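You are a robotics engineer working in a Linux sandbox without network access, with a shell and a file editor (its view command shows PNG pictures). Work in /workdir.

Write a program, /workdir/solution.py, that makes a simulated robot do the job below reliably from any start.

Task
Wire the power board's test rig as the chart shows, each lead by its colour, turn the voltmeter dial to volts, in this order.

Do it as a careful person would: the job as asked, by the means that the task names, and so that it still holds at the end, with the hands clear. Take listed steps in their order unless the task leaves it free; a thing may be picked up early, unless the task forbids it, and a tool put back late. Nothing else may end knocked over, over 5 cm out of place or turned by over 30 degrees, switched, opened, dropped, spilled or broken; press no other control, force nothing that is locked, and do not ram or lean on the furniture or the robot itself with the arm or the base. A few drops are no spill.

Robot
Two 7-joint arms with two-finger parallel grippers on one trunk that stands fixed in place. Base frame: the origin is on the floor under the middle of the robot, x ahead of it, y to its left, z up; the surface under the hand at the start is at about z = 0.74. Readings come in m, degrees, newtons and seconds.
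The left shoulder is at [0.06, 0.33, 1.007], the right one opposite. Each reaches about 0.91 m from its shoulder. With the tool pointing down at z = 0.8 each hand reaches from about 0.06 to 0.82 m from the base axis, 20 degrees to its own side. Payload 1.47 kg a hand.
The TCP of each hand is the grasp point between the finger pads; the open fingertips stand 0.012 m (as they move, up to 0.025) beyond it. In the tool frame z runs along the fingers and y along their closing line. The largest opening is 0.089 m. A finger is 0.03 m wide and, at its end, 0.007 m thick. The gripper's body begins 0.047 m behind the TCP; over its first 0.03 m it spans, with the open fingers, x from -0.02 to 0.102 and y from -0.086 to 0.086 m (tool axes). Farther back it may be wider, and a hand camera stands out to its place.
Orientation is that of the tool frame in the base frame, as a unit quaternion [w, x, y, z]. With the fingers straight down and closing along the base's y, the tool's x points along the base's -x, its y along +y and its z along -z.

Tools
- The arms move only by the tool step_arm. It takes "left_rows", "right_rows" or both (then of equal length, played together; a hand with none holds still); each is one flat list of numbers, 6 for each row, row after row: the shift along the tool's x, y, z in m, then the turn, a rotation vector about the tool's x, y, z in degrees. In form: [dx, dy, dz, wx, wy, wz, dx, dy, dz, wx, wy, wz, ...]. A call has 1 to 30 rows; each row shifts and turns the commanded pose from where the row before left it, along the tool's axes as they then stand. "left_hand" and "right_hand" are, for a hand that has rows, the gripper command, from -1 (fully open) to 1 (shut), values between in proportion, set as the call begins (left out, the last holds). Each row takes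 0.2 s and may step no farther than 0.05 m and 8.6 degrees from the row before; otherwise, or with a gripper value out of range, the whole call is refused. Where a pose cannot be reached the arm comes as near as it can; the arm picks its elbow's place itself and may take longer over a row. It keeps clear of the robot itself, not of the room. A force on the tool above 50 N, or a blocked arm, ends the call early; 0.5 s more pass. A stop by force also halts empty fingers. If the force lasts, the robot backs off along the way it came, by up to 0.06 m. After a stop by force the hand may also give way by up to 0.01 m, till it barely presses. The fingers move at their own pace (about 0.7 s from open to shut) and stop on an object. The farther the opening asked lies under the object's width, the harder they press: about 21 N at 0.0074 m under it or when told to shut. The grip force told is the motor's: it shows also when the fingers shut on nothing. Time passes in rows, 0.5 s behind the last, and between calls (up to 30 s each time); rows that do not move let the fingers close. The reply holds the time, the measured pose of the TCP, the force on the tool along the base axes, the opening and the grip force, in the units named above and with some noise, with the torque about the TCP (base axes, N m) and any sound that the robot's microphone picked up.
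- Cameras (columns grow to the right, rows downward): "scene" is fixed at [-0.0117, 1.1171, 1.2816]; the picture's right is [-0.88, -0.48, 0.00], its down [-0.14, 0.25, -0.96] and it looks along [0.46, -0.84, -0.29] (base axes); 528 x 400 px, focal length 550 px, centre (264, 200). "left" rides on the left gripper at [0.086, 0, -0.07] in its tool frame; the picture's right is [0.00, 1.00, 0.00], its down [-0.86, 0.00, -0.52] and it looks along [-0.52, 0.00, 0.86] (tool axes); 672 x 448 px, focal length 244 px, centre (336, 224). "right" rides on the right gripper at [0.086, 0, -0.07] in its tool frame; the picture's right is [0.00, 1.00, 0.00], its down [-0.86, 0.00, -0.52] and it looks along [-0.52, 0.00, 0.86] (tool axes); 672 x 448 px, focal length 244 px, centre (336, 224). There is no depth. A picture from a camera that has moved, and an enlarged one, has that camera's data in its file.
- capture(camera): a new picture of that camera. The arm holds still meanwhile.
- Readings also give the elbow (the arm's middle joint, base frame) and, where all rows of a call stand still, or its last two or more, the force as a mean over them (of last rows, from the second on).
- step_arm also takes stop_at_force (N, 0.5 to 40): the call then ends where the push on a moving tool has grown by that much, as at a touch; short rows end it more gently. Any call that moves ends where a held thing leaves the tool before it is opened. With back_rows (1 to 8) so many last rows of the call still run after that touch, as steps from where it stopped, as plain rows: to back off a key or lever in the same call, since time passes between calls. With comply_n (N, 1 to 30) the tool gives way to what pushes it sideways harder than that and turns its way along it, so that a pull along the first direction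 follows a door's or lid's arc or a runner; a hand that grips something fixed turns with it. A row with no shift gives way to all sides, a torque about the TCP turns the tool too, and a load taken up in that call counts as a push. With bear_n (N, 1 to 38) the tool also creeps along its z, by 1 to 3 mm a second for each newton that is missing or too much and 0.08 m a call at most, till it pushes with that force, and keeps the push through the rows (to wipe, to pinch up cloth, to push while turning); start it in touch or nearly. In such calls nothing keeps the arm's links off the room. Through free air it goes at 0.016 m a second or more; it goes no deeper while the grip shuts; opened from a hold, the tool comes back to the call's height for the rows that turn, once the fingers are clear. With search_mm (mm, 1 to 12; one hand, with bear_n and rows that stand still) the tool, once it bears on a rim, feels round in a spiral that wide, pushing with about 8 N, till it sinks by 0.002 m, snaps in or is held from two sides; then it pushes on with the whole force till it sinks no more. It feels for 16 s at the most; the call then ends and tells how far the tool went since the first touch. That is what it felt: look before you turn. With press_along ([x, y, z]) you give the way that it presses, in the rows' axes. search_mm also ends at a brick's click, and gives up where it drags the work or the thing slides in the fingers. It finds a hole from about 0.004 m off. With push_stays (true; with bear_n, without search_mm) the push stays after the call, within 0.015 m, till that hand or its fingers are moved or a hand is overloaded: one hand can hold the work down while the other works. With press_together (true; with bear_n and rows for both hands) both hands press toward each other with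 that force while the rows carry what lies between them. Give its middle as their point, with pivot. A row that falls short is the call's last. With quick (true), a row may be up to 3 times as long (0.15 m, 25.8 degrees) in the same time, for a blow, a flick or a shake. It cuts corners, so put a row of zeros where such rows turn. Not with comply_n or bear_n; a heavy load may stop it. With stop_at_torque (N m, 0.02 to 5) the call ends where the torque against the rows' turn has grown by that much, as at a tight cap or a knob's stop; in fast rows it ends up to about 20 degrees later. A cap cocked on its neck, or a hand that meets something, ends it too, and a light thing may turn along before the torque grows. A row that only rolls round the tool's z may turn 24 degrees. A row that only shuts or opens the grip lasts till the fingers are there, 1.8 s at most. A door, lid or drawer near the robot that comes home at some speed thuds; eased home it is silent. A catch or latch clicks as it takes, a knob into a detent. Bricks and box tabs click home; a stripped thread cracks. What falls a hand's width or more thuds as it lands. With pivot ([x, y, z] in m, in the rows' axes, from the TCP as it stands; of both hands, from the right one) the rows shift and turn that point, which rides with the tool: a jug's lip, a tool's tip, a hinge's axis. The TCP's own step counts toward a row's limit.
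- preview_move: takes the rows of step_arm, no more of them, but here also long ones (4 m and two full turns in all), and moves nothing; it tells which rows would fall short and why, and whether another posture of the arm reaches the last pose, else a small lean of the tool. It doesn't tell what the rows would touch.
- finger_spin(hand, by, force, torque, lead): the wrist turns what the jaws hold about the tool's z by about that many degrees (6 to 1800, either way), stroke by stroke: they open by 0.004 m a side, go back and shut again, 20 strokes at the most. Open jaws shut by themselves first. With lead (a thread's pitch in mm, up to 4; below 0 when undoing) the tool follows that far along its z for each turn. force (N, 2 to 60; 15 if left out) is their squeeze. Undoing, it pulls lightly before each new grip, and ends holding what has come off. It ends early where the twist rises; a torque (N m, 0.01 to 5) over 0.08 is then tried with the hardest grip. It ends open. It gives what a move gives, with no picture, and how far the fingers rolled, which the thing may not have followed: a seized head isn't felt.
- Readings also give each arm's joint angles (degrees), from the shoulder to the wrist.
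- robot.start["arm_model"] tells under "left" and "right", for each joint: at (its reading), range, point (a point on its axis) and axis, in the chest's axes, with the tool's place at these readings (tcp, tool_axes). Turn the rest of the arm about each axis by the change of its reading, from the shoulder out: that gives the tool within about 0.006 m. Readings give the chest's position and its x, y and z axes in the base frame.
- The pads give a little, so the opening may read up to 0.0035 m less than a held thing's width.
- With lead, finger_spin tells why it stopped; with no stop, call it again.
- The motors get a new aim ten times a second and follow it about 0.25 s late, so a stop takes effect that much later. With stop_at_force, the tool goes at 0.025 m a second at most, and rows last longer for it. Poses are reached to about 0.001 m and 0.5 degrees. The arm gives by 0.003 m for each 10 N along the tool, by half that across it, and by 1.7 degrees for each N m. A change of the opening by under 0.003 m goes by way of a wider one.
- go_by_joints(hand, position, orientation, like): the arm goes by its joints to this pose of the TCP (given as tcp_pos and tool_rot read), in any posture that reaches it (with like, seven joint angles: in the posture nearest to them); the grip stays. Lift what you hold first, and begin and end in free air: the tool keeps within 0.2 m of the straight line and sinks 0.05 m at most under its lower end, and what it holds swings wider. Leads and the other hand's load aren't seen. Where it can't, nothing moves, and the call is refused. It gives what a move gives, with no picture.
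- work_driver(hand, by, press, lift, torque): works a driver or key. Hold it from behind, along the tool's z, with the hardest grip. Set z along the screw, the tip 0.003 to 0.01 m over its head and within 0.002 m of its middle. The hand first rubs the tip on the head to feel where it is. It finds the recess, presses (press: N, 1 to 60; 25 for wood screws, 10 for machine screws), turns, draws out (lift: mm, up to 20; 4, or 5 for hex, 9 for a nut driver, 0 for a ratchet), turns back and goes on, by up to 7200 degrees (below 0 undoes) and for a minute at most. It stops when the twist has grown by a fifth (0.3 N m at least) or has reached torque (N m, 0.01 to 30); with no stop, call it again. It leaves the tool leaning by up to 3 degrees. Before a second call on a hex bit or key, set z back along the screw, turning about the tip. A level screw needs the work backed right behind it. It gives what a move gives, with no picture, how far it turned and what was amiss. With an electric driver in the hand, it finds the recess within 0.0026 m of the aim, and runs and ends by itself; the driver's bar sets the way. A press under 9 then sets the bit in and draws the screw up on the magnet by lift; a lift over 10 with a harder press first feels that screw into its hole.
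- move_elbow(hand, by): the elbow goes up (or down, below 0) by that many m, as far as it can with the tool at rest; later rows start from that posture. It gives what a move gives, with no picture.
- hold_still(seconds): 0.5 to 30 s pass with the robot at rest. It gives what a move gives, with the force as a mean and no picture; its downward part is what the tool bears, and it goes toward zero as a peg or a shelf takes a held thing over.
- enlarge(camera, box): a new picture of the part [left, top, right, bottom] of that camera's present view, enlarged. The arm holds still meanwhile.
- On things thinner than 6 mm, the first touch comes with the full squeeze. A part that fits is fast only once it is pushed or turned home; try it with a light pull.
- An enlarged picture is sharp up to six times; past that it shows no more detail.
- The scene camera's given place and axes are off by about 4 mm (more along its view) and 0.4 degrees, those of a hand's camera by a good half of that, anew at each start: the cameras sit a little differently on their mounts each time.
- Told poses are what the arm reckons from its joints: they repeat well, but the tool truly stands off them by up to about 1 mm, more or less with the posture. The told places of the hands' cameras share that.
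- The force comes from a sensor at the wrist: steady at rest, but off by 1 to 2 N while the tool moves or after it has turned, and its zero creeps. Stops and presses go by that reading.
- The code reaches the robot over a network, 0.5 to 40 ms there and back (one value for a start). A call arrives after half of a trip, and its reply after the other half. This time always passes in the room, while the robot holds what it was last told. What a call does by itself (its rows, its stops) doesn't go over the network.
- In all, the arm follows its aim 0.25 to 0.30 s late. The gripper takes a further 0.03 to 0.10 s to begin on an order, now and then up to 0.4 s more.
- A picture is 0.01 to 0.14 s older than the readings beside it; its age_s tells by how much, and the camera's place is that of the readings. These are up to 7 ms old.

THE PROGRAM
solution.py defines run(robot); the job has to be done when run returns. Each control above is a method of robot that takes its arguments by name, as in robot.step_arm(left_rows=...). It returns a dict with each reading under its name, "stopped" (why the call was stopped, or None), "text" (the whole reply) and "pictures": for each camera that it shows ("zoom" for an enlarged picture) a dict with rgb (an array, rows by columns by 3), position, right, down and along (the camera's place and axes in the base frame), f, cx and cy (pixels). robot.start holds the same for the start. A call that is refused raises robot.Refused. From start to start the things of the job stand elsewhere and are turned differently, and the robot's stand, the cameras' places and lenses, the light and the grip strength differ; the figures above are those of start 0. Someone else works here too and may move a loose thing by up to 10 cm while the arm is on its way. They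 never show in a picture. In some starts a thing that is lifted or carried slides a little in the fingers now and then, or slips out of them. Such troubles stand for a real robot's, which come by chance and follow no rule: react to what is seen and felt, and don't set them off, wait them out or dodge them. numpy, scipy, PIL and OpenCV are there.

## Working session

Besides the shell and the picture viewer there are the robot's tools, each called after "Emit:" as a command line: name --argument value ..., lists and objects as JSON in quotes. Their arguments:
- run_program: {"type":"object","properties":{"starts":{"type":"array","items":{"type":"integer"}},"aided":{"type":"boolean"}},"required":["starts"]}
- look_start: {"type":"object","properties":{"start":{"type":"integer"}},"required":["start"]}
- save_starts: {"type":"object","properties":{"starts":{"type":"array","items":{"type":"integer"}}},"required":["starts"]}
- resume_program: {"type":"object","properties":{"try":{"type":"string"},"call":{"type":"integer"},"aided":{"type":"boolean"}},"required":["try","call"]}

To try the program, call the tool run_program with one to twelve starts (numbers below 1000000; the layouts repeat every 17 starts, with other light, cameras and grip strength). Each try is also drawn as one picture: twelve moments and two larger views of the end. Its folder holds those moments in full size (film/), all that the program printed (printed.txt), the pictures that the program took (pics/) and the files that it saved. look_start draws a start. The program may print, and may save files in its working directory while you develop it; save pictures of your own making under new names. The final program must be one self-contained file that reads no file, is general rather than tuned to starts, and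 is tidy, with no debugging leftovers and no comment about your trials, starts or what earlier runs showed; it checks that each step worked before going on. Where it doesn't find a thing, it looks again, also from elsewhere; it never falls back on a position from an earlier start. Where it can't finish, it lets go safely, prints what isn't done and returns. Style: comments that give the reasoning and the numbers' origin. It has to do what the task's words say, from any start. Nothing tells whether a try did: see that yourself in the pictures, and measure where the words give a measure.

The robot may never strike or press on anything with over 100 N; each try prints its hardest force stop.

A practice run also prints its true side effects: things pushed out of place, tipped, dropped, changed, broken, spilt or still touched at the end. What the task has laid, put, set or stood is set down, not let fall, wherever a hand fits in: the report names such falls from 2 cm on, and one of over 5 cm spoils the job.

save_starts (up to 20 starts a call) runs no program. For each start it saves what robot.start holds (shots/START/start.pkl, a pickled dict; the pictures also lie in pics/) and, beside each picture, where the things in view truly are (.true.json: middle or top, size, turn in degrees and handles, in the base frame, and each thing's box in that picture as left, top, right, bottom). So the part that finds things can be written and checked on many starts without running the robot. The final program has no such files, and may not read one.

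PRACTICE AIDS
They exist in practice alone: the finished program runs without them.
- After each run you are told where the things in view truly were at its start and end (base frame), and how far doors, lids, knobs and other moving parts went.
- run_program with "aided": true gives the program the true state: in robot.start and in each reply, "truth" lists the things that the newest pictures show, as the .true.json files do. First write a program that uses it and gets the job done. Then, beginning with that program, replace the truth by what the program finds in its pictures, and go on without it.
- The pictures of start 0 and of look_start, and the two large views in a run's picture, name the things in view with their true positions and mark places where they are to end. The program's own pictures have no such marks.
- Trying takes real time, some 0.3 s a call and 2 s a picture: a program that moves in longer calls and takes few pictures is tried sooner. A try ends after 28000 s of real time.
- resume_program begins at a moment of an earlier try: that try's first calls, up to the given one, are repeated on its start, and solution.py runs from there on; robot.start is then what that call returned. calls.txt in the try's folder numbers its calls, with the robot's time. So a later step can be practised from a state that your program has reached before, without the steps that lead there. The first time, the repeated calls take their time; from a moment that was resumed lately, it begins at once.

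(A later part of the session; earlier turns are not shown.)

```bash
cd /workdir && cat runs/021_start55/log.txt | cut -c1-200; ls runs | tail -30
```

```text
  1.8 l [330.3 160.2 309.6] yaw 0 F[0.4, -0.1, -0.2] o88.8 j[  60  -52  -10  -35 -116] 
  3.3 r [ 330.1 -159.6  310.1] yaw 0 F[-0.3, -0.1, 0.1] o88.8 j[  60  -52  -10  -35 -117] 
  4.3 l [330.4 160.1 309.7] yaw 0 F[0.1, 0.2, -0.2] o88.8 j[  60  -52  -10  -35 -117] 
  4.3 r [ 330.2 -159.7  309.8] yaw -0 F[-0.6, -0.2, -0.2] o88.8 j[  60  -52  -10  -35 -116] 
  10.4 l [-120.5  130.1  189.4] yaw -0 F[0.2, 0.2, -0.3] o88.8 j[  53  -27  -25  -52 -112] 
  10.4 r [-120.9 -130.5  189.5] yaw -0 F[-0.6, 0.0, -0.1] o88.8 j[  56  -18  -19  -47 -106] 
  12.1 l [-119.7  289.   188.5] yaw 0 F[0.1, 0.0, -0.7] o88.8 j[  39  -46  -44  -59 -138] 
  12.1 r [-120.  -289.5  189.3] yaw 0 F[-0.6, -0.1, -0.4] o88.8 j[  44  -39  -35  -56 -127] 
rig 13 13 [-0.313 -0.261 -0.209 -0.118 -0.071 -0.025  0.021  0.067  0.149  0.195
  0.241  0.324  0.376]
keep k001_rig
  16.1 l [-150.2  129.6  433.4] yaw 0 F[-0.1, 0.1, -0.1] o88.8 j[  46  -51   -2  -48 -117] 
  16.1 r [-150.  -130.4  433.5] yaw -0 F[-1.2, -0.2, -0.5] o88.8 j[  49  -41    3  -50 -108] 
keep k002_chart
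keep k003_chart
  17.7 l [-199.7  220.   461.3] yaw 0 F[0.2, 0.3, -0.3] o88.8 j[  47  -72   -5  -45 -130] 
  17.7 r [-199.6 -219.4  462.1] yaw 0 F[-1.2, -0.1, -0.4] o88.8 j[  52  -61    0  -46 -120] 
keep k004_chart
  20.0 l [-189.7  211.   391.6] yaw -0 F[-0.3, 0.0, -0.1] o88.8 j[  56  -36  -25  -15 -146] 
  20.0 r [-190.3 -210.6  391. ] yaw -0 F[0.0, 0.1, 0.0] o88.8 j[  61  -30  -23  -11 -140] 
keep k005_survey
SURVEY {'red': [], 'yellow': [], 'green': [], 'blue': [], 'black': []} [] 5
  plan [('yellow', 1, 0.02, 1.06), ('red', 2, 0.03, 1.07), ('green', 8, 0.03, 1.07), ('black', 11, 0.03, 1.12)]
WIRE yellow 1 left [-0.115  0.319] -18 0.02
keep k006_wire
  25.0 l [-117.3  319.1  198.7] yaw -18 F[0.0, 0.2, 0.0] o88.8 j[  63  -46  -59  -42 -168] 
  25.0 r [-215.2 -482.4  360.8] yaw 0 F[0.0, 0.2, -0.1] o88.8 j[  48  -56  -39  -32 -165] 
  26.4 l [-117.2  319.9  129.6] yaw -18 F[-0.1, 0.3, 0.2] o23.6 j[  66  -41  -70  -47 -167] 
keep k007_close
  29.4 l [-117.4  320.    79.2] yaw -18 F[0.3, 0.0, 0.3] o23.6 j[  74  -36  -83  -54 -164] 
  32.4 l [-117.3  319.2   33. ] yaw -18 F[-0.5, 0.3, -0.5] o23.6 j[  87  -32 -100  -60 -160] 
  33.6 l [-118.3  320.2   32.8] yaw -18 F[0.2, -0.5, 0.1] o23.6 j[  86  -32 -100  -60 -160] 
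  35.9 l [-117.8  320.    26.5] yaw -18 F[-0.3, 0.1, 0.2] o23.6 j[  89  -33 -102  -61 -160] stopped in row 9 : changed by as much as was asked; the commanded pose now lies on the row's line, as far al
  touch -0.5
  36.7 l [-117.9  319.9   26.6] yaw -18 F[-0.4, 0.1, 0.3] o23.6 j[  89  -33 -102  -61 -160] 
  37.9 l [-117.9  319.9   26.5] yaw -18 F[-0.2, 0.1, 0.1] o12.0 j[  89  -33 -102  -61 -160] 
  43.7 l [-63.4 292.3  73.9] yaw -0 F[0.0, 0.5, 0.0] o12.0 j[  97  -27  -99  -46 -146] 
  45.4 l [-52.1 292.1  62.4] yaw 0 F[0.0, 0.1, -0.3] o12.0 j[ 104  -28 -106  -48 -144] 
  46.6 l [-50.8 291.7  62.2] yaw 0 F[-0.2, 0.0, 0.2] o12.0 j[ 104  -28 -106  -49 -144] 
  48.8 l [-37.4 292.   62. ] yaw -0 F[-4.8, 1.2, 1.7] o12.0 j[ 108  -30 -109  -49 -144] 
  53.7 l [-26.2 291.9  59.8] yaw -0 F[-0.7, 0.7, 0.8] o12.0 j[ 112  -33 -111  -49 -144] heard: snap stopped in row 20 : changed by as much as was asked; the commanded pose now lies on the row's line, 
  depth [-2.8  0.   2.7] True
  54.6 l [-26.2 291.9  59.7] yaw -0 F[0.1, 0.4, 0.4] o20.4 j[ 112  -33 -111  -49 -144] 
  55.9 l [-30.2 291.5  74.6] yaw -0 F[0.1, 0.0, -0.3] o20.4 j[ 108  -32 -107  -47 -146] 
  56.9 l [-29.9 291.5  75.7] yaw -0 F[0.2, -0.2, -0.5] o32.4 j[ 108  -32 -106  -47 -146] 
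  59.1 l [-45.7 291.6 115.3] yaw -0 F[-0.3, -0.1, 0.4] o32.4 j[  95  -28  -92  -40 -150] 
  67.1 l [-59.  291.1 301. ] yaw -0 F[0.0, -0.2, -0.1] o32.4 j[  76  -34  -59  -31 -154] 
  69.3 l [-190.1  210.1  390.3] yaw 0 F[0.0, -0.1, -0.1] o32.4 j[  71  -41  -33  -21 -138] 
  69.3 r [-190.6 -210.1  390.8] yaw -0 F[0.2, -0.2, 0.0] o88.8 j[  60  -30  -23  -11 -140] 
keep k008_survey
SURVEY {'red': [], 'yellow': [1], 'green': [], 'blue': [], 'black': []} [] 5
  plan [('red', 2, 0.03, 1.11), ('green', 8, 0.03, 1.12), ('black', 11, 0.03, 1.16), ('red', 0, 0.02, 1.31)]
WIRE red 2 left [-0.094  0.048] 9 0.03
keep k009_wire
  74.1 l [-95.6  48.  199.2] yaw 9 F[-0.2, -0.4, 0.3] o32.4 j[  80   -4  -45   -9 -131] 
  74.1 r [-214.3 -482.5  359. ] yaw -0 F[0.2, 0.1, -0.1] o88.8 j[  50  -57  -40  -33 -163] 
  75.5 l [-95.8  48.8 129.6] yaw 9 F[0.1, -0.1, 0.0] o24.4 j[  78    5  -44   -1 -136] 
keep k010_close
  78.6 l [-97.2  47.4  79.5] yaw 9 F[-0.2, 0.1, -0.1] o24.4 j[  79   13  -44    9 -142] 
  81.5 l [-96.5  48.5  33.2] yaw 9 F[-0.1, 0.2, 0.2] o24.4 j[  72   20  -37   18 -149] 
  84.0 l [-96.1  49.   26.4] yaw 9 F[0.2, -0.2, -0.2] o24.4 j[  71   22  -36   19 -150] stopped in row 10 : changed by as much as was asked; the commanded pose now lies on the row's line, as far along
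  touch -0.6
  84.8 l [-96.2  49.   26.4] yaw 9 F[0.2, 0.0, -0.3] o24.4 j[  71   21  -36   19 -150] 
  86.0 l [-96.4  49.1  26.6] yaw 9 F[0.1, -0.2, 0.4] o12.0 j[  71   21  -36   19 -149] 
  96.6 l [-63.2 208.   73.8] yaw 0 F[-0.2, 0.0, -0.5] o12.0 j[  66    8  -52   11 -176] 
  98.3 l [-51.5 209.   62. ] yaw -0 F[-0.2, 0.0, 0.2] o12.0 j[  48   10  -35   10 -176] 
  100.5 l [-37.4 208.8  63. ] yaw -0 F[-3.5, -0.8, 1.1] o12.0 j[  44   12  -32   11 -176] 
  105.0 l [-29.2 208.8  61.1] yaw -0 F[0.1, -0.2, -1.9] o11.6 j[  39   14  -27   10 -176] heard: snap stopped in row 20 : changed by as much as was asked; the commanded pose now lies on the row's line
  depth [-0.1  0.1  1.3] True
  106.0 l [-29.5 208.8  62.9] yaw -0 F[0.3, 0.3, 0.4] o19.6 j[  39   13  -27   10 -175] 
  107.2 l [-30.  209.3  79.6] yaw -0 F[-0.2, -0.3, -0.2] o19.6 j[  40   10  -28    7 -173] 
  108.2 l [-30.  209.3  79.6] yaw 1 F[-0.2, -0.3, -0.3] o31.6 j[  40   10  -28    7 -173] 
  110.4 l [-44.6 209.2 118.3] yaw 1 F[0.3, 0.2, 0.4] o31.6 j[  41    2  -29   -1 -167] 
  118.2 l [-60.7 208.1 299.7] yaw 0 F[-0.2, -0.1, -0.6] o31.6 j[  40  -15  -24   -9 -161] 
  120.4 l [-189.6  210.4  390.6] yaw -0 F[-0.3, -0.2, -0.4] o31.6 j[  42  -33  -17   -9 -153] 
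  120.4 r [-190.  -210.1  390.4] yaw -0 F[0.2, -0.4, 0.0] o88.8 j[  63  -30  -25  -12 -140] 
keep k011_survey
SURVEY {'red': [2], 'yellow': [1], 'green': [], 'blue': [], 'black': []} [] 5
  plan [('yellow', 5, 0.02, 1.13), ('black', 11, 0.03, 1.19), ('green', 8, 0.04, 1.21), ('red', 0, 0.08, 1.24)]
WIRE yellow 5 left [-0.116  0.245] -2 0.02
keep k012_wire
  125.6 l [-118.2  245.8  199.1] yaw -2 F[0.1, -0.2, -0.2] o31.6 j[  40  -25  -30  -17 -160] 
  125.6 r [-215.  -482.5  360.6] yaw -0 F[0.2, -0.3, 0.1] o88.8 j[  50  -57  -39  -34 -163] 
  127.0 l [-118.4  245.8  129.9] yaw -2 F[0.0, 0.0, -0.1] o23.6 j[  41  -17  -33  -16 -162] 
keep k013_close
  130.1 l [-118.8  245.5   79.7] yaw -2 F[-0.4, 0.0, -0.3] o23.6 j[  43   -8  -36  -11 -166] 
  133.1 l [-119.4  244.9   32.9] yaw -2 F[0.4, 0.2, 0.2] o23.6 j[  45    3  -36    3 -175] 
  134.3 l [-119.1  246.    33. ] yaw -2 F[0.0, -0.3, -0.2] o23.6 j[  45    3  -36    3 -176] 
  136.6 l [-119.   246.2   26.5] yaw -2 F[-0.1, 0.2, 0.2] o23.6 j[  34    4  -25    4 -176] stopped in row 9 : changed by as much as was asked; the commanded pose now lies on the row's line, as far al
  touch -0.5
  137.4 l [-119.1  246.3   26.5] yaw -2 F[-0.1, 0.2, 0.2] o23.6 j[  34    4  -25    4 -176] 
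  138.6 l [-119.2  246.3   26.6] yaw -2 F[-0.1, 0.0, 0.6] o12.0 j[  34    4  -25    4 -176] 
  151.2 l [-64.9  35.   73.2] yaw -0 F[0.5, 0.3, -0.5] o12.0 j[  43   16  -10   -1 -146] 
  153.0 l [-50.5  35.   62.4] yaw -0 F[-0.3, 0.0, 0.1] o12.0 j[  42   19  -10   -1 -147] 
  155.3 l [-42.4  34.2  62.3] yaw 0 F[-0.1, -0.1, -0.2] o12.0 j[  40   20   -9    0 -148] stopped in row 8 : changed by as much as was asked; the commanded pose now lies on the row's line, as far alon
  159.2 l [-29.7  34.4  63.4] yaw 0 F[3.1, -1.4, -1.8] o12.0 j[  38   22   -8    1 -150] the left tool went since the first touch: [0.0069, -0.0001, 0.0009] heard: snap stopped in row 2 : it sank and 
  depth [ 0.8  0.7 -0.9] True
  160.1 l [-30.4  34.7  63.3] yaw 0 F[0.2, 0.0, 0.0] o20.0 j[  38   22   -8    1 -150] 
  161.3 l [-30.4  34.7  79.9] yaw 0 F[0.2, 0.1, -0.2] o20.0 j[  38   20   -8    1 -150] 
  162.3 l [-30.4  34.7  79.9] yaw 0 F[0.4, 0.1, 0.0] o32.0 j[  38   20   -8    1 -150] 
  164.6 l [-45.3  34.5 118.9] yaw 0 F[0.1, -0.2, 0.2] o32.0 j[  39   14   -8   -1 -148] 
  172.4 l [-59.2  35.  301.3] yaw 0 F[-0.1, -0.2, 0.3] o32.0 j[  38    2   -6   -2 -147] 
  174.7 l [-190.5  210.3  390.2] yaw -0 F[-0.1, 0.0, 0.2] o32.0 j[  36  -32  -13   -7 -155] 
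  174.7 r [-190.1 -209.6  390.2] yaw -0 F[0.2, -0.2, 0.0] o88.8 j[  63  -30  -25  -12 -140] 
keep k014_survey
SURVEY {'red': [2], 'yellow': [1, 5], 'green': [], 'blue': [], 'black': []} [] 5
  plan [('black', 11, 0.03, 1.13), ('red', 0, 0.1, 1.14), ('green', 8, 0.04, 1.15), ('blue', 6, 0.03, 1.25)]
WIRE black 11 right [-0.07  -0.317] -35 0.03
keep k015_wire
  179.4 l [-215.3  417.6  360.7] yaw -0 F[0.1, -0.2, 0.0] o32.0 j[  46  -54  -38  -31 -166] 
  179.4 r [ -70.4 -317.1  200.1] yaw -35 F[0.0, -0.4, -0.4] o88.8 j[  52  -15  -42  -18 -124] 
  180.8 r [ -72.  -315.4  129.5] yaw -35 F[0.3, -0.6, -0.8] o23.6 j[  53   -6  -45  -13 -127] 
keep k016_close
  183.8 r [ -72.6 -316.    78.7] yaw -35 F[0.3, -0.8, -0.6] o23.6 j[  53    3  -45   -4 -134] 
  186.8 r [ -72.5 -315.3   33.7] yaw -35 F[0.0, 0.1, 0.0] o23.6 j[  49   12  -39    9 -142] 
  188.0 r [ -73.8 -315.    32.7] yaw -35 F[-0.1, 0.1, -0.1] o23.6 j[  49   12  -39    9 -143] 
  189.2 r [ -72.6 -315.1   33.9] yaw -35 F[0.0, 0.0, 0.0] o23.6 j[  48   12  -38   10 -144] 
  191.6 r [ -72.2 -315.3   27. ] yaw -35 F[0.1, 0.0, 0.5] o23.6 j[  47   14  -37   12 -145] stopped in row 10 : changed by as much as was asked; the commanded pose now lies on the row's line, as far a
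  touch 0.0
  192.4 r [ -72.2 -315.3   27. ] yaw -35 F[0.1, -0.2, 0.1] o23.6 j[  47   14  -37   12 -145] 
  193.4 r [ -72.2 -315.5   27.1] yaw -35 F[0.0, 0.2, 0.0] o12.0 j[  47   14  -37   12 -145] 
  200.1 r [ -64.6 -291.1   73.9] yaw -0 F[-0.1, 0.2, 0.5] o12.0 j[  53    5  -42    5 -173] 
  201.9 r [ -51.2 -292.3   63.6] yaw -0 F[-0.1, 0.1, 0.2] o12.0 j[  36    9  -26    7 -175] 
  204.1 r [ -37.2 -291.4   62.4] yaw 0 F[-4.0, 1.5, 1.0] o12.0 j[  35   11  -25    7 -176] 
  208.3 r [ -30.3 -291.5   58.7] yaw 0 F[1.8, 0.1, -0.8] o11.6 j[  29   13  -20    7 -176] stopped in row 18 : changed by as much as was asked; the commanded pose now lies on the row's line, as far al
  219.6 r [ -26.  -291.6   62.7] yaw -0 F[-0.6, 0.6, -0.8] o12.0 j[  25   13  -16    7 -176] the right tool went since the first touch: [0.0042, -0.0002, 0.0038] heard: snap stopped in row 2 : it sank
  depth [-3.  -0.4  0.3] True
  220.6 r [ -25.9 -291.6   62.8] yaw -0 F[0.2, 0.0, 0.1] o19.6 j[  25   13  -16    7 -176] 
  221.8 r [ -30.3 -291.8   78.2] yaw -0 F[-0.1, -0.2, 0.0] o19.6 j[  25   10  -16    5 -175] 
  222.8 r [ -30.2 -291.7   78.3] yaw -0 F[0.2, -0.1, -0.1] o31.6 j[  25   10  -16    5 -175] 
  225.1 r [ -44.8 -291.9  118.8] yaw -0 F[0.0, -0.1, 0.1] o31.6 j[  26    2  -17    1 -172] 
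  232.9 r [ -59.  -291.4  301. ] yaw -0 F[0.0, -0.1, 0.0] o31.6 j[  25  -13  -14   -4 -168] 
  234.9 l [-190.   209.   390.4] yaw -0 F[-0.4, -0.1, -0.1] o32.0 j[  59  -37  -27  -16 -145] 
  234.9 r [-190.5 -210.2  391. ] yaw 0 F[0.0, 0.0, 0.2] o31.6 j[  31  -27   -2   -1 -152] 
keep k017_survey
SURVEY {'red': [2], 'yellow': [1, 5], 'green': [], 'blue': [], 'black': [11]} [] 5
  plan [('red', 0, 0.09, 1.11), ('green', 8, 0.04, 1.12), ('blue', 6, 0.03, 1.29), ('green', 8, 0.04, 1.52)]
WIRE red 0 left [-0.071  0.126] -38 0.09
keep k018_wire
  240.3 l [-72.  128.3 200.3] yaw -38 F[-0.4, 0.2, -0.3] o32.0 j[ 100  -24  -72  -27 -176] 
  240.3 r [-214.9 -482.5  359.7] yaw 0 F[-0.2, 0.0, 0.0] o31.6 j[  47  -55  -39  -32 -166] 
  241.6 l [-72.6 127.6 128.6] yaw -38 F[0.0, -0.1, -0.1] o24.0 j[ 114  -30  -89  -40 -167] 
  242.8 l [-71.6 127.2 129.5] yaw -38 F[-0.1, -0.1, -0.3] o24.0 j[ 114  -31  -89  -42 -166] 
keep k019_close
  246.6 l [-73.  125.4  79.3] yaw -39 F[-0.3, -0.1, -0.1] o28.0 j[ 123  -36 -101  -51 -161] 
  249.6 l [-71.9 126.8  32.9] yaw -39 F[-0.1, -0.4, 0.2] o28.0 j[ 131  -39 -112  -59 -156] 
  250.8 l [-73.2 125.9  33.1] yaw -39 F[-0.1, 0.2, -0.1] o28.0 j[ 131  -39 -112  -59 -156] 
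  253.2 l [-73.3 126.2  26.5] yaw -39 F[-0.1, -0.1, 0.5] o28.0 j[ 132  -39 -113  -60 -156] stopped in row 9 : changed by as much as was asked; the commanded pose now lies on the row's line, as far alo
  touch -0.5
  253.9 l [-73.3 126.2  26.5] yaw -39 F[0.0, -0.2, 0.2] o28.0 j[ 132  -39 -113  -60 -156] 
  255.1 l [-73.3 126.2  26.6] yaw -39 F[0.3, 0.4, 0.4] o12.0 j[ 132  -39 -113  -60 -156] 
  268.8 l [-64.  343.4  73.4] yaw 0 F[-0.3, -0.5, -0.3] o12.0 j[  89  -33  -98  -52 -150] 
  270.6 l [-50.7 343.8  62.7] yaw -0 F[0.4, -0.5, 0.2] o12.0 j[  96  -33 -104  -53 -149] 
  272.8 l [-37.  343.8  63. ] yaw 0 F[-5.7, -0.8, 2.0] o12.0 j[ 100  -35 -106  -52 -149] 
  277.5 l [-25.8 343.7  59.2] yaw 0 F[-22.4, 0.0, 4.7] o12.0 j[ 104  -37 -109  -53 -149] heard: snap
  depth [-3.   0.3  3.3] True
  278.9 l [-25.8 343.8  59.3] yaw 0 F[0.2, 0.1, 0.2] o20.4 j[ 104  -37 -109  -53 -149] 
  280.1 l [-20.1 344.3  78.5] yaw 0 F[0.1, -0.2, 0.2] o20.4 j[ 100  -36 -105  -51 -150] 
  281.1 l [-20.2 344.3  78.5] yaw 0 F[0.3, -0.2, 0.0] o32.4 j[ 100  -36 -105  -52 -150] 
  283.4 l [-44.9 344.3 114.7] yaw 0 F[-0.6, 0.4, -0.4] o32.4 j[  87  -32  -91  -46 -153] 
  291.4 l [-59.2 343.8 301. ] yaw 0 F[0.0, 0.4, 0.2] o32.4 j[  70  -37  -59  -34 -158] 
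  293.6 l [-191.5  209.6  390.2] yaw -0 F[-0.1, 0.4, 0.2] o32.4 j[  67  -40  -31  -20 -140] 
  293.6 r [-190.8 -209.7  390.8] yaw 0 F[-0.3, -0.4, 0.2] o31.6 j[  63  -30  -25  -12 -139] 
keep k020_survey
SURVEY {'red': [2, 0], 'yellow': [1, 5], 'green': [], 'blue': [], 'black': [11]} [] 5
  plan [('green', 8, 0.05, 0.83), ('blue', 3, 0.03, 0.84), ('blue', 3, 0.03, 1.0), ('green', 8, 0.05, 1.13)]
DRAW green 40 right [-149.   72.] -77 [-150. -303. -103.] 0.37
keep k021_shift
  303.5 l [-214.   418.1  359.5] yaw -0 F[0.0, -0.1, 0.2] o32.4 j[  56  -61  -40  -36 -159] 
  303.5 r [-147.6   72.1  200. ] yaw -77 F[0.1, -1.0, -1.3] o31.6 j[ 66  17 -16   5 -55] 
  304.8 r [-147.8   71.2  129.9] yaw -77 F[-0.1, -1.1, -1.4] o23.6 j[ 65  22 -14   7 -56] 
  306.0 r [-149.    71.4  129.9] yaw -77 F[0.0, -1.1, -1.6] o23.6 j[ 65  21 -14   7 -56] 
keep k022_close
  309.5 r [-152.1   80.    80.1] yaw -74 F[-0.2, -1.0, -1.1] o17.6 j[ 64  27 -12   7 -58] 
  312.4 r [-153.8   79.7   30.3] yaw -74 F[0.1, 0.0, 0.0] o17.6 j[ 65  32 -12  10 -59] 
  313.6 r [-152.4   80.5   31.2] yaw -74 F[0.0, 0.1, 0.0] o17.6 j[ 65  32 -12  10 -60] 
  314.8 r [-152.7   79.5   31.5] yaw -74 F[0.0, 0.0, 0.2] o17.6 j[ 65  32 -12  10 -59] 
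  317.2 r [-153.    79.4   25.8] yaw -74 F[0.2, 0.0, 0.4] o17.6 j[ 64  33 -12  10 -59] stopped in row 9 : changed by as much as was asked; the commanded pose now lies on the row's line, as far along a
  touch 0.3
  317.9 r [-153.1   79.4   25.8] yaw -74 F[0.1, 0.0, 0.1] o17.6 j[ 64  33 -12  10 -59] 
< truncated lines 181-461 >
...28.2 -103.2   63.6] yaw -0 F[0.2, 0.1, -0.1] o19.6 j[  43   21  -13    3 -151] 
  978.6 r [ -30. -103.   80.] yaw -0 F[0.1, -0.1, 0.1] o19.6 j[  43   19  -13    2 -150] 
  979.6 r [ -29.8 -103.1   79.1] yaw -0 F[0.0, -0.1, 0.2] o31.6 j[  43   19  -13    2 -150] 
  981.9 r [ -45.7 -103.2  119.7] yaw -0 F[0.2, 0.0, -0.1] o31.6 j[  44   12  -13   -1 -148] 
  989.7 r [ -59.3 -102.9  300.6] yaw -0 F[0.0, 0.1, -0.1] o31.6 j[  44    0  -11   -4 -146] 
  991.6 l [-190.5  209.7  390.2] yaw -0 F[-0.4, -1.2, -0.2] o32.4 j[  58  -37  -26  -16 -145] 
  991.6 r [-190.1 -210.3  390.4] yaw 0 F[0.3, 0.1, 0.1] o31.6 j[  45  -28  -13   -6 -146] 
keep k050_survey
SURVEY {'red': [2, 0], 'yellow': [1, 5], 'green': [8, 10], 'blue': [3, 6], 'black': [11]} [] 5
  plan [('black', 9, 0.04, 0.18)]
WIRE black 9 right [-0.224 -0.359] -96 0.04
keep k051_wire
  997.6 l [-214.9  418.2  359.4] yaw 0 F[-0.1, -1.2, 0.1] o32.4 j[  48  -56  -39  -33 -164] 
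  997.6 r [-224.3 -357.6  199.5] yaw -96 F[0.0, -0.9, -2.0] o31.6 j[ 13 -41  -6 -11 -72] 
  999.0 r [-223.4 -357.2  129.8] yaw -96 F[0.0, -1.1, -1.9] o23.6 j[ 12 -34  -8 -13 -70] 
keep k052_close
  1002.1 r [-225.3 -355.2   79.4] yaw -96 F[-0.1, -1.1, -1.7] o23.6 j[ 12 -26  -8 -15 -68] 
  1005.0 r [-225.  -355.6   33.1] yaw -96 F[0.2, 0.0, 0.1] o23.6 j[ 10 -14  -7 -18 -64] 
  1007.4 r [-224.5 -355.2   26.9] yaw -96 F[0.1, 0.0, 0.3] o23.6 j[  9 -12  -7 -19 -64] stopped in row 9 : changed by as much as was asked; the commanded pose now lies on the row's line, as far along 
  touch -0.1
  1008.2 r [-224.6 -355.2   26.9] yaw -96 F[0.2, 0.0, 0.2] o23.6 j[  9 -12  -7 -19 -64] 
  1009.4 r [-224.6 -355.2   27. ] yaw -96 F[-0.1, 0.0, 0.3] o12.0 j[  9 -12  -7 -19 -64] 
  1023.4 r [ -58.6 -148.7   73.8] yaw 0 F[-0.1, 0.7, 1.8] o12.0 j[  30   12   -2   -4 -149] 
  1025.2 r [ -45.3 -149.3   62.7] yaw 0 F[0.1, 0.3, 0.0] o12.0 j[  29   15   -2   -4 -150] 
  1027.3 r [ -37.2 -148.4   63. ] yaw 0 F[0.2, 0.4, 0.8] o12.0 j[  28   17   -2   -4 -151] stopped in row 8 : changed by as much as was asked; the commanded pose now lies on the row's line, as far alo
  1045.0 r [ -25.9 -147.2   60.9] yaw 0 F[-9.6, 0.1, 0.9] o12.0 j[  28   21   -1   -7 -148] the right tool went since the first touch: [0.0055, 0.0016, -0.0018]
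  1061.8 r [ -25.  -146.1   63.5] yaw 1 F[-5.8, 3.1, -11.1] o12.0 j[  28   22   -1  -11 -145] the right tool went since the first touch: [0.0008, 0.001, 0.0027]
  depth [ 2.  -2.9 -0.6] False
  FAIL not plugged in
  1064.4 r [ -43.4 -146.4   72. ] yaw 0 F[-0.2, -0.2, 0.1] o0.0 j[  30   18   -1  -13 -142] stopped in row 11 : the held thing left the tool; the commanded pose is now the measured one
  1065.4 r [ -43.2 -146.3   71.9] yaw 0 F[-0.3, 0.1, 0.2] o20.8 j[  30   18   -1  -13 -142] 
  1066.6 r [ -43.8 -146.5   88.1] yaw 0 F[-0.1, 0.0, -0.2] o20.8 j[  29   16    0  -12 -142] 
  1067.6 r [ -43.8 -146.4   88.1] yaw 0 F[0.1, -0.1, -0.2] o32.0 j[  29   16    0  -12 -142] 
  1069.8 r [ -45.4 -146.1  128.5] yaw 0 F[0.2, -0.2, -0.1] o32.0 j[  29   11    0  -11 -143] 
  1077.2 r [ -60.7 -146.2  300.5] yaw 0 F[-0.1, 0.1, -0.2] o32.0 j[  29    0    2   -9 -147] 
  1079.3 l [-170.6  299.5  390.4] yaw -0 F[-0.2, -0.8, -0.1] o32.4 j[  57  -41  -35  -22 -154] 
  1079.3 r [-170.  -300.7  389.5] yaw 0 F[0.3, -0.1, 0.1] o32.0 j[  23  -29   -8   -4 -164] 
keep k053_survey
SURVEY {'red': [2, 0], 'yellow': [1, 5], 'green': [8, 10], 'blue': [3, 6], 'black': [9, 11]} [] 5
  1083.7 l [-54.  344.  221.9] yaw -0 F[-0.4, -1.3, 0.0] o32.4 j[  66  -29  -65  -31 -162] 
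  1083.7 r [-214.4 -482.8  360.6] yaw 0 F[0.3, 0.1, -0.1] o32.0 j[  43  -52  -38  -30 -168] 
  1088.3 l [-54.  344.  120.6] yaw 0 F[0.4, 0.2, 0.0] o22.4 j[  82  -24  -87  -36 -160] 
  1090.9 l [-30.7 343.6  75.5] yaw -0 F[0.1, 0.3, -0.1] o22.4 j[ 103  -27 -110  -42 -156] 
  1092.7 l [-24.5 344.2  62.6] yaw -0 F[0.3, -0.1, 0.1] o22.4 j[ 107  -29 -114  -45 -154] 
  1093.6 l [-24.6 344.1  62.5] yaw -0 F[-0.3, -0.3, 0.0] o12.0 j[ 107  -29 -114  -45 -154] 
  1095.9 l [-24.1 344.   62.5] yaw -0 F[-1.0, -0.1, -0.4] o12.0 j[ 107  -29 -114  -45 -154] stopped in row 9 : changed by as much as was asked; the commanded pose now lies on the row's line, as far al
  1096.9 l [-24.1 344.   62.5] yaw -0 F[-0.2, -0.3, -0.2] o19.6 j[ 107  -29 -114  -45 -154] 
  pressed 0 -0.1
  1100.1 l [-54.  344.5 121. ] yaw -0 F[-0.1, 0.3, -0.3] o19.6 j[  81  -24  -87  -35 -161] 
  1102.8 l [-53.9 292.2 121.7] yaw 0 F[0.1, -0.4, 0.0] o22.0 j[  87  -21  -86  -32 -155] 
  1105.4 l [-31.1 291.9  74.8] yaw -0 F[-0.1, -0.1, 0.2] o22.0 j[ 112  -23 -112  -39 -151] 
  1107.2 l [-24.2 291.4  62.3] yaw -0 F[0.0, 0.2, -0.1] o22.0 j[ 116  -26 -116  -42 -150] 
  1108.2 l [-24.3 291.7  62.3] yaw -0 F[-0.2, 0.8, 0.0] o12.0 j[ 116  -26 -116  -42 -150] 
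  1110.3 l [-23.9 291.8  62.2] yaw -0 F[-0.1, 0.0, 0.0] o12.0 j[ 116  -27 -116  -42 -150] stopped in row 8 : changed by as much as was asked; the commanded pose now lies on the row's line, as far alon
  1111.3 l [-23.6 291.4  62.8] yaw -0 F[0.2, 0.2, 0.0] o19.6 j[ 116  -26 -116  -42 -149] 
  pressed 1 0.1
  1114.6 l [-54.7 292.9 121.2] yaw -0 F[0.0, -0.3, -0.5] o19.6 j[  85  -19  -84  -29 -158] 
  1118.5 l [-54.  208.5 121.7] yaw -0 F[-0.3, 0.4, 0.3] o21.6 j[ 103  -14  -90  -24 -150] 
  1121.2 l [-30.2 208.9  75.3] yaw 0 F[0.3, -0.1, 0.5] o21.6 j[ 128  -22 -117  -36 -142] 
  1122.9 l [-24.2 208.8  61.3] yaw 0 F[-0.3, 0.1, 0.0] o21.6 j[ 132  -24 -122  -39 -140] 
  1124.1 l [-24.5 208.7  62.9] yaw 0 F[-0.1, 0.0, -0.1] o21.6 j[ 132  -24 -122  -39 -141] 
  1125.5 l [-24.6 208.7  62.9] yaw 0 F[-0.3, 0.6, -0.2] o12.0 j[ 132  -24 -122  -39 -141] 
  1127.8 l [-24.2 208.9  62.7] yaw -0 F[-0.3, -0.1, -0.2] o12.0 j[ 132  -25 -121  -39 -141] stopped in row 9 : changed by as much as was asked; the commanded pose now lies on the row's line, as far al
  1128.7 l [-23.7 208.8  62.7] yaw -0 F[-0.1, -0.2, -0.3] o19.6 j[ 132  -25 -121  -39 -141] 
  pressed 2 -0.2
  1132.2 l [-54.6 209.2 122. ] yaw -0 F[0.1, 0.3, 0.4] o19.6 j[ 100  -12  -88  -21 -152] 
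  1134.6 l [-53.3 163.2 121.2] yaw -0 F[-0.1, -0.3, 0.2] o21.6 j[ 118  -12 -100  -22 -146] 
  1137.2 l [-30.7 162.8  75.4] yaw 0 F[0.0, -0.1, -0.4] o22.0 j[ 137  -23 -120  -37 -136] 
  1139.0 l [-24.3 162.7  62.3] yaw -0 F[0.3, 0.2, 0.1] o21.6 j[ 140  -26 -123  -40 -134] 
  1140.0 l [-24.4 162.8  62.3] yaw -0 F[0.1, 0.1, 0.4] o12.0 j[ 140  -26 -123  -40 -134] 
  1142.1 l [-24.3 162.9  62.3] yaw -0 F[-0.6, 0.6, -0.2] o12.0 j[ 140  -26 -123  -41 -134] stopped in row 8 : changed by as much as was asked; the commanded pose now lies on the row's line, as far alo
  1143.1 l [-23.5 162.9  62.4] yaw -0 F[0.2, 0.1, 0.0] o19.6 j[ 140  -26 -123  -41 -134] 
  pressed 3 -0.3
  1146.3 l [-54.2 163.  121. ] yaw -0 F[0.1, -0.1, -0.1] o19.6 j[ 117  -13  -99  -23 -145] 
  1152.0 l [-53.2  35.3 121.1] yaw 0 F[-0.2, 0.4, 0.1] o21.6 j[ 152  -24 -116  -35 -123] 
  1154.6 l [-31.9  34.7  74.9] yaw 0 F[0.0, -0.5, 0.2] o21.6 j[ 160  -32 -126  -42 -120] 
  1156.4 l [-24.2  35.9  62.6] yaw 0 F[0.0, 0.4, -0.3] o21.6 j[ 161  -34 -127  -45 -119] 
  1157.6 l [-23.2  34.6  62.7] yaw 0 F[0.0, -0.2, -0.2] o21.6 j[ 162  -35 -128  -45 -119] 
  1158.7 l [-24.2  35.   62.8] yaw 0 F[-0.3, -0.1, 0.2] o21.6 j[ 161  -34 -127  -45 -119] 
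  1159.7 l [-24.2  35.   62.7] yaw -0 F[-0.3, -0.1, 0.2] o12.0 j[ 161  -34 -127  -45 -119] 
  1162.0 l [-24.1  34.8  62.6] yaw -0 F[-0.6, 0.1, -0.1] o12.0 j[ 161  -35 -127  -45 -119] stopped in row 9 : changed by as much as was asked; the commanded pose now lies on the row's line, as far alo
  1163.0 l [-24.   34.8  62.6] yaw -0 F[0.4, 0.0, -0.2] o19.6 j[ 161  -35 -127  -45 -119] 
  pressed 5 -0.1
  1166.2 l [-54.5  35.9 120.5] yaw -0 F[-0.1, 0.8, 0.3] o19.6 j[ 152  -24 -116  -35 -123] 
  1168.6 l [-53.6 -10.7 121.3] yaw 0 F[0.2, 0.1, -0.3] o21.6 j[ 161  -30 -119  -39 -117] 
  1171.2 l [-30.8 -11.6  76.4] yaw -0 F[-0.1, 0.0, 0.1] o21.6 j[ 165  -39 -123  -48 -113] 
  1173.0 l [-24.1 -11.   61.8] yaw 0 F[-0.3, -0.4, -0.2] o21.6 j[ 166  -41 -124  -50 -112] 
  1174.0 l [-24.1 -11.1  61.8] yaw 0 F[0.0, -0.3, -0.2] o12.0 j[ 166  -41 -124  -50 -112] 
  1176.5 l [-23.9 -11.2  61.9] yaw 0 F[-0.1, -0.5, 0.0] o12.0 j[ 166  -42 -124  -50 -112] stopped in row 10 : changed by as much as was asked; the commanded pose now lies on the row's line, as far alo
  1177.4 l [-23.6 -11.   62. ] yaw 0 F[0.1, 0.3, 0.6] o19.6 j[ 165  -42 -124  -51 -112] 
  pressed 6 0.1
  1180.7 l [-53.9  -9.9 120.9] yaw 0 F[0.2, -0.1, -0.5] o19.6 j[ 158  -33 -115  -43 -114] 
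  1181.9 l [-54.  -10.1 137.3] yaw 0 F[-0.4, -0.1, 0.1] o19.6 j[ 156  -32 -112  -41 -115] 
  1182.9 l [-54.  -10.1 137.2] yaw 0 F[-0.2, 0.1, 0.4] o31.6 j[ 157  -32 -112  -41 -115] 
  1185.0 l [-54.3  -9.9 176.9] yaw 0 F[-0.1, 0.1, -0.3] o31.6 j[ 153  -28 -108  -36 -118] 
  1190.5 l [-59.5 -10.7 300.8] yaw 0 F[0.2, 0.3, 0.2] o31.6 j[ 147  -22  -97  -27 -125] 
  1193.7 l [-215.2  417.9  360.1] yaw -0 F[0.3, 0.0, 0.0] o31.6 j[  67  -70  -40  -42 -150] 
  1193.7 r [ -53.5 -103.1  221.9] yaw -0 F[0.4, 0.1, 0.0] o32.0 j[  73    4  -42   -1 -148] 
  1198.3 r [ -53.7 -103.2  121.5] yaw -0 F[0.0, 0.3, -0.1] o22.0 j[  68   14  -38    8 -154] 
  1200.9 r [ -30.7 -103.    76. ] yaw -0 F[0.1, 0.0, 0.0] o22.0 j[  62   22  -33   15 -160] 
  1202.7 r [ -23.7 -103.    62.7] yaw 0 F[-0.3, -0.1, -0.2] o22.0 j[  62   26  -33   18 -162] 
  1203.7 r [ -24.  -102.5   62.7] yaw 1 F[-0.7, 1.5, 0.0] o12.0 j[  62   26  -33   18 -162] 
  1206.0 r [ -23.6 -102.4   62.7] yaw 0 F[-0.9, 0.6, 0.1] o12.0 j[  62   26  -32   17 -162] stopped in row 9 : changed by as much as was asked; the commanded pose now lies on the row's line, as far al
  1207.0 r [ -23.7 -102.5   62.7] yaw 0 F[0.0, 0.0, 0.0] o19.6 j[  62   26  -33   17 -162] 
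  pressed 8 0.4
  1210.2 r [ -53.4 -103.9  121. ] yaw -0 F[0.2, 0.1, -0.1] o19.6 j[  68   14  -37    8 -153] 
  1212.6 r [ -54.2 -148.6  121.3] yaw -0 F[-0.1, 0.0, 0.1] o22.0 j[  65    9  -38    5 -156] 
  1215.2 r [ -30.7 -148.9   75.2] yaw -0 F[0.1, -0.3, 0.0] o22.0 j[  62   20  -36   16 -165] 
  1217.0 r [ -23.9 -148.9   62.6] yaw -0 F[-0.1, 0.0, -0.2] o22.0 j[  59   22  -34   18 -167] 
  1217.9 r [ -24.1 -148.5   62.7] yaw 0 F[-0.6, 1.2, 0.0] o12.0 j[  59   22  -34   18 -167] 
  1220.2 r [ -23.4 -148.5   62.7] yaw 0 F[-0.4, 1.1, 0.1] o12.0 j[  59   22  -34   17 -166] stopped in row 9 : changed by as much as was asked; the commanded pose now lies on the row's line, as far al
  1221.2 r [ -22.6 -148.9   63. ] yaw 0 F[0.0, 0.2, 0.1] o19.6 j[  59   22  -34   17 -166] 
  pressed 9 0.6
  1224.4 r [ -54.8 -149.3  120.5] yaw -0 F[-0.1, -0.2, -0.1] o19.6 j[  66    9  -39    4 -156] 
  1228.6 r [ -53.3 -239.7  121.9] yaw 0 F[-0.1, -0.2, 0.1] o21.6 j[  59    2  -42   -1 -163] 
  1231.2 r [ -30.8 -240.2   75.9] yaw -0 F[0.2, -0.1, -0.1] o21.6 j[  57   14  -41   15 -174] 
  1233.0 r [ -24.3 -239.    63. ] yaw 0 F[-0.1, -0.1, -0.1] o21.6 j[  52   17  -36   16 -176] 
  1234.2 r [ -23.8 -240.    61.8] yaw 0 F[0.1, 0.1, 0.0] o21.6 j[  52   17  -36   16 -176] 
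  1235.1 r [ -24.1 -239.6   61.6] yaw 0 F[-0.4, 1.3, 0.1] o12.0 j[  50   17  -34   16 -177] 
  1237.4 r [ -23.8 -239.5   61.5] yaw 0 F[-0.6, 0.4, 0.1] o12.0 j[  49   16  -33   15 -176] stopped in row 9 : changed by as much as was asked; the commanded pose now lies on the row's line, as far al
  1238.4 r [ -23.4 -240.    61.8] yaw -0 F[0.1, 0.1, 0.1] o19.6 j[  49   16  -33   15 -175] 
  pressed 10 0.2
  1241.6 r [ -54.2 -240.6  120.9] yaw 0 F[0.0, -0.1, -0.2] o19.6 j[  53    2  -37   -1 -163] 
  1244.2 r [ -53.8 -291.2  121.7] yaw -0 F[0.0, 0.0, 0.2] o21.6 j[  49   -1  -40   -3 -168] 
  1246.9 r [ -30.2 -292.3   75.3] yaw -0 F[0.1, -0.2, 0.0] o21.6 j[  33   10  -24    6 -175] 
  1248.7 r [ -23.7 -292.1   62.5] yaw 0 F[0.0, 0.1, 0.0] o21.6 j[  27   12  -18    6 -176] 
  1249.6 r [ -23.9 -291.9   62.5] yaw 0 F[-0.3, 0.7, 0.1] o12.0 j[  27   12  -18    6 -176] 
  1252.0 r [ -23.6 -291.7   62.5] yaw 0 F[-0.6, 0.7, -0.1] o12.0 j[  27   12  -18    6 -176] stopped in row 9 : changed by as much as was asked; the commanded pose now lies on the row's line, as far a
  1253.0 r [ -22.7 -291.9   62.4] yaw 0 F[-0.1, 0.1, 0.1] o19.6 j[  27   13  -18    6 -176] 
  pressed 11 0.4
  1256.2 r [ -54.9 -291.9  121.5] yaw 0 F[0.2, -0.1, -0.1] o19.6 j[  28   -1  -19   -2 -169] 
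  1257.4 r [ -55.3 -292.2  137.5] yaw 0 F[-0.2, -0.1, 0.0] o19.6 j[  28   -3  -18   -3 -168] 
  1258.4 r [ -55.2 -292.2  137.5] yaw -0 F[-0.2, 0.0, 0.0] o31.6 j[  28   -3  -18   -3 -168] 
  1260.6 r [ -54.7 -292.4  178.2] yaw -0 F[0.1, -0.1, 0.1] o31.6 j[  28   -7  -18   -4 -167] 
  1266.1 r [ -60.6 -292.1  300.7] yaw -0 F[0.2, 0.2, 0.1] o31.6 j[  28  -15  -16   -6 -166] 
  1268.1 l [-190.7  209.9  390.4] yaw -0 F[0.1, 0.3, 0.4] o31.6 j[  82  -47  -37  -27 -131] 
  1268.1 r [-191.  -211.3  389.5] yaw 0 F[0.0, 0.0, 0.0] o31.6 j[  33  -27   -4   -2 -151] 
keep k054_survey
SURVEY {'red': [2, 0], 'yellow': [1, 5], 'green': [8, 10], 'blue': [3, 6], 'black': [9, 11]} [] 5
  1272.6 l [-214.5  418.3  359.7] yaw -0 F[0.0, 0.3, 0.3] o31.6 j[  68  -69  -40  -42 -150] 
  1272.6 r [  -9.8 -291.9  319.8] yaw 0 F[0.0, -0.1, 0.2] o31.6 j[  26    0  -18    0 -172] 
  1274.0 r [  30.2 -240.8  256.2] yaw -0 F[0.0, -0.1, 0.0] o31.6 j[  28   11  -16    3 -169] 
  1275.4 r [  29.4 -342.5  255.1] yaw -0 F[0.0, -0.1, 0.1] o31.6 j[ -20    8   23   -4 -175] 
keep k055_dial
DIAL [ 0.0397 -0.3165  0.8603] 149.9 90.1
  1277.0 r [  21.1 -316.2  223.7] yaw -31 F[0.0, -0.5, -0.6] o25.6 j[ -18    1   23   -1 -144] 
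  1278.8 r [  31.6 -316.7  163.8] yaw -30 F[-0.1, -0.5, -0.6] o25.6 j[ -17    8   22   -6 -140] 
  1280.7 r [  37.3 -316.8  133.9] yaw -30 F[0.0, 0.2, -0.1] o25.6 j[ -16   12   22   -9 -138] 
  1282.5 r [  37.3 -316.8  134.3] yaw -30 F[-0.1, -0.1, 2.4] o11.6 j[ -16   12   22   -9 -139] 
  1285.6 r [  36.9 -317.1  132.2] yaw -90 F[0.7, -2.5, -1.0] o12.4 j[ -9  11  15  -7 -80] heard: click
  1286.6 r [  36.8 -316.7  133.5] yaw -90 F[0.3, -0.5, -1.1] o18.4 j[ -9  11  15  -6 -80] 
  1290.8 r [  21.3 -317.1  222.1] yaw -90 F[0.2, -0.1, 0.0] o18.4 j[-10   1  15  -2 -84] 
  1294.0 r [  30.  -241.7  256.2] yaw -0 F[0.0, 0.8, 1.7] o18.4 j[  -7   11   22   -4 -164] 
  1295.4 r [  30.2 -342.   256. ] yaw -0 F[-0.2, 1.2, 1.8] o18.4 j[ -14    8   17   -3 -176] 
keep k056_dial
DIAL [ 0.0398 -0.3164  0.8611] 90.1 91.1
  1297.9 l [-189.4  210.1  390.5] yaw 0 F[-0.1, 0.3, 0.1] o31.6 j[  82  -46  -38  -26 -132] 
  1297.9 r [-190.3 -210.6  390.5] yaw 0 F[-0.1, 1.0, 1.9] o18.4 j[  -8  -30   24   12 -166] 
  1299.8 r [-190.1 -209.5  390.6] yaw 0 F[-0.1, 0.6, 1.9] o18.4 j[  51  -28  -16   -8 -144] 
keep k057_survey
SURVEY {'red': [2, 0], 'yellow': [1, 5], 'green': [8, 10], 'blue': [3, 6], 'black': [9, 11]} [] 5
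018_start35
019_start36
019_start37
019_start38
019_start39
019_start40
019_start41
019_start42
019_start43
019_start44
019_start45
019_start46
019_start47
020_start48
020_start49
020_start50
020_start51
020_start52
020_start53
020_start54
020_start55
020_start56
020_start57
020_start58
020_start59
021_start55
021_start62
021_start64
021_start70
021_start72
```

```bash
cd /workdir && grep -n -A22 "^WIRE black 9" runs/021_start55/log.txt | grep -v keep | cut -c1-190 | sed -e 's/ j\[[^]]*\]//' | head -80; python dev/seq.py 021_start55 50 57 0.5 2>/dev/null
```

```text
341:WIRE black 9 right [-0.197 -0.509] -79 0.04
343-  658.0 l [-213.8  418.   359.2] yaw -0 F[-0.1, -0.9, -0.1] o32.4 
344-  658.0 r [-197.3 -506.3  198.2] yaw -79 F[0.4, -1.1, -1.4] o31.6 
345-  659.4 r [-198.5 -506.5  129.2] yaw -79 F[0.3, -0.8, -1.4] o23.6 
347-  662.6 r [-199.6 -506.    79.8] yaw -80 F[0.3, -0.6, -1.4] o23.6 
348-  665.6 r [-199.3 -504.9   33.8] yaw -80 F[-0.1, -0.1, 0.0] o23.6 
349-  666.8 r [-200.3 -504.9   32.7] yaw -80 F[0.2, -0.1, -0.1] o23.6 
350-  668.9 r [-199.9 -504.6   26.8] yaw -80 F[0.2, 0.1, 1.1] o23.6 stopped in row 8 : changed by as much as was asked; the commanded pose now lies on the row's l
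351-  touch -0.2
352-  669.7 r [-200.1 -504.5   26.8] yaw -80 F[-0.1, 0.0, 0.4] o23.6 
353-  670.7 r [-200.2 -504.6   27. ] yaw -80 F[0.2, 0.1, 0.1] o12.0 
354-  689.6 r [ -63.7 -149.3   74.6] yaw -0 F[-0.3, 1.0, 1.6] o12.0 
355-  691.4 r [ -51.  -149.    62.6] yaw 0 F[0.0, -0.5, -0.3] o12.0 
356-  693.6 r [ -36.6 -148.6   62.1] yaw 0 F[-2.0, 0.2, 0.4] o12.0 
357-  698.3 r [ -25.7 -148.5   61.5] yaw 0 F[-1.1, 0.4, -1.1] o11.6 stopped in row 19 : changed by as much as was asked; the commanded pose now lies on the row's 
358-  715.4 r [ -25.2 -148.    63.7] yaw 0 F[-4.5, 2.8, -12.5] o12.0 the right tool went since the first touch: [0.0009, 0.0004, 0.0024]
359-  732.2 r [ -25.3 -146.    60.5] yaw -1 F[-9.5, -0.1, 2.3] o12.0 the right tool went since the first touch: [-0.0003, 0.0019, -0.0033]
360-  depth [-3.7 -3.   2.3] False
361-  FAIL not plugged in
362-  735.6 r [ -60.8 -147.8   60.5] yaw -0 F[0.3, 0.0, -0.3] o12.0 
363-  753.4 r [-202.4 -504.    73.6] yaw -80 F[0.1, -0.9, -1.6] o12.0 
--
377:WIRE black 9 right [-0.199 -0.496] -87 0.31
379-  781.9 l [-214.5  417.4  359.5] yaw 0 F[-0.3, -0.9, 0.5] o32.4 
380-  781.9 r [-198.4 -494.1  197.9] yaw -87 F[0.2, 0.0, 0.2] o31.6 
381-  783.3 r [-199.5 -494.   130. ] yaw -87 F[0.3, 0.0, 0.0] o23.6 
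383-  786.6 r [-200.8 -493.6   78.9] yaw -87 F[0.0, 0.0, -0.1] o23.6 
384-  789.6 r [-200.6 -493.8   32.8] yaw -87 F[0.2, -0.1, 0.1] o23.6 
385-  791.8 r [-200.2 -493.6   26.9] yaw -87 F[0.0, 0.0, 0.3] o23.6 stopped in row 9 : changed by as much as was asked; the commanded pose now lies on the row's line, 
386-  touch -0.1
387-  792.6 r [-200.2 -493.6   26.9] yaw -87 F[-0.1, 0.1, 0.1] o23.6 
388-  793.6 r [-200.1 -493.6   27.3] yaw -87 F[0.0, 0.1, 0.0] o12.0 
389-  812.1 r [ -64.5 -148.5   72.6] yaw 0 F[-0.1, 0.8, 1.5] o12.0 
390-  813.9 r [ -50.8 -149.2   63.6] yaw 0 F[-0.1, -0.1, -0.1] o12.0 
391-  816.0 r [ -37.2 -148.2   62.2] yaw -0 F[-3.1, 0.6, 0.0] o12.0 
392-  820.0 r [ -31.3 -148.6   60.3] yaw 0 F[0.6, 1.5, -2.5] o12.0 stopped in row 17 : changed by as much as was asked; the commanded pose now lies on the row's l
393-  837.1 r [ -30.6 -147.4   62.9] yaw 0 F[-9.6, -0.3, -1.5] o11.6 the right tool went since the first touch: [0.0011, 0.0011, 0.0024]
394-  843.6 r [ -30.5 -146.7   60.2] yaw -1 F[-2.0, -1.5, -0.3] o11.6 the right tool went since the first touch: [0.0003, 0.0008, -0.0028] stopped in row 2 : it s
395-  depth [ 1.5 -2.3  2.7] False
396-  FAIL not plugged in
397-  846.6 r [ -64.  -147.2   60.2] yaw -1 F[0.1, -0.1, -0.2] o11.6 
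398-  863.8 r [-200.8 -493.1   73.9] yaw -87 F[0.0, -0.7, -1.5] o11.6 
399-  866.6 r [-201.4 -493.    33.3] yaw -87 F[0.0, -0.2, -0.3] o11.6 
--
412:WIRE black 9 right [-0.198 -0.473] -85 1.04
413-  shifts black [('black', 10, 'r', 0.01, -1.39), ('black', 14, 'r', 0.02, -1.37), ('black', 18, 'r', 0.02, -1.35), ('black', 22, 'r', 0.02, -1.35), ('black', 26, 'r', 0.04, -1.32)]
414-SHIFT black 10 right [-216. -419.] -68 [-232. -279.  -76.] -1.39
416-  894.5 l [-214.   418.   360.3] yaw -0 F[-0.3, -0.7, -0.1] o32.4 
417-  894.5 r [-217.1 -419.2  199.2] yaw -68 F[0.1, 0.4, 0.5] o31.6 
418-  895.8 r [-215.1 -419.9  130.3] yaw -68 F[0.1, 0.3, 0.4] o23.6 
419-  897.0 r [-215.9 -418.8  129.3] yaw -67 F[0.2, 0.2, 0.5] o23.6 
421-  900.1 r [-213.8 -430.6   79.1] yaw -69 F[-0.2, 0.1, 0.5] o17.6 
422-  903.1 r [-212.8 -428.5   31.3] yaw -69 F[0.0, 0.0, 0.0] o17.6 
423-  904.3 r [-212.8 -429.4   31.5] yaw -69 F[0.0, -0.1, 0.1] o17.6 
424-  906.6 r [-213.2 -429.4   25.6] yaw -69 F[-0.2, -0.2, 0.4] o17.6 stopped in row 9 : changed by as much as was asked; the commanded pose now lies on the row's
425-  touch 0.1
426-  907.4 r [-213.2 -429.4   25.6] yaw -69 F[-0.1, 0.0, 0.1] o17.6 
427-  908.4 r [-213.2 -429.4   25.5] yaw -69 F[-0.1, -0.1, 0.1] o3.2 
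428-  915.5 r [-229.9 -288.6   48.1] yaw -76 F[0.1, -0.1, -0.2] o3.2 
429-  917.3 r [-229.7 -288.7   31.9] yaw -77 F[-0.3, 0.0, -0.2] o3.2 
430-  919.8 r [-229.6 -288.8   25.5] yaw -77 F[0.0, 0.0, 0.0] o3.2 stopped in row 10 : changed by as much as was asked; the commanded pose now lies on the row's line, 
431-  touch -0.0
432-  920.8 r [-229.5 -288.8   25.5] yaw -77 F[0.0, 0.0, 0.2] o13.2 
433-  922.0 r [-230.  -288.9   41.1] yaw -77 F[0.1, 0.1, -0.3] o13.2 
434-  924.2 r [-229.6 -288.8   81.9] yaw -77 F[0.1, -0.1, 0.0] o13.2 
--
471:WIRE black 9 right [-0.224 -0.359] -96 0.04
473-  997.6 l [-214.9  418.2  359.4] yaw 0 F[-0.1, -1.2, 0.1] o32.4 
474-  997.6 r [-224.3 -357.6  199.5] yaw -96 F[0.0, -0.9, -2.0] o31.6 
475-  999.0 r [-223.4 -357.2  129.8] yaw -96 F[0.0, -1.1, -1.9] o23.6 
477-  1002.1 r [-225.3 -355.2   79.4] yaw -96 F[-0.1, -1.1, -1.7] o23.6 
478-  1005.0 r [-225.  -355.6   33.1] yaw -96 F[0.2, 0.0, 0.1] o23.6 
479-  1007.4 r [-224.5 -355.2   26.9] yaw -96 F[0.1, 0.0, 0.3] o23.6 stopped in row 9 : changed by as much as was asked; the commanded pose now lies on the row's line,
480-  touch -0.1
481-  1008.2 r [-224.6 -355.2   26.9] yaw -96 F[0.2, 0.0, 0.2] o23.6 
482-  1009.4 r [-224.6 -355.2   27. ] yaw -96 F[-0.1, 0.0, 0.3] o12.0 
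483-  1023.4 r [ -58.6 -148.7   73.8] yaw 0 F[-0.1, 0.7, 1.8] o12.0 
484-  1025.2 r [ -45.3 -149.3   62.7] yaw 0 F[0.1, 0.3, 0.0] o12.0 
485-  1027.3 r [ -37.2 -148.4   63. ] yaw 0 F[0.2, 0.4, 0.8] o12.0 stopped in row 8 : changed by as much as was asked; the commanded pose now lies on the row's li
486-  1045.0 r [ -25.9 -147.2   60.9] yaw 0 F[-9.6, 0.1, 0.9] o12.0 the right tool went since the first touch: [0.0055, 0.0016, -0.0018]
```

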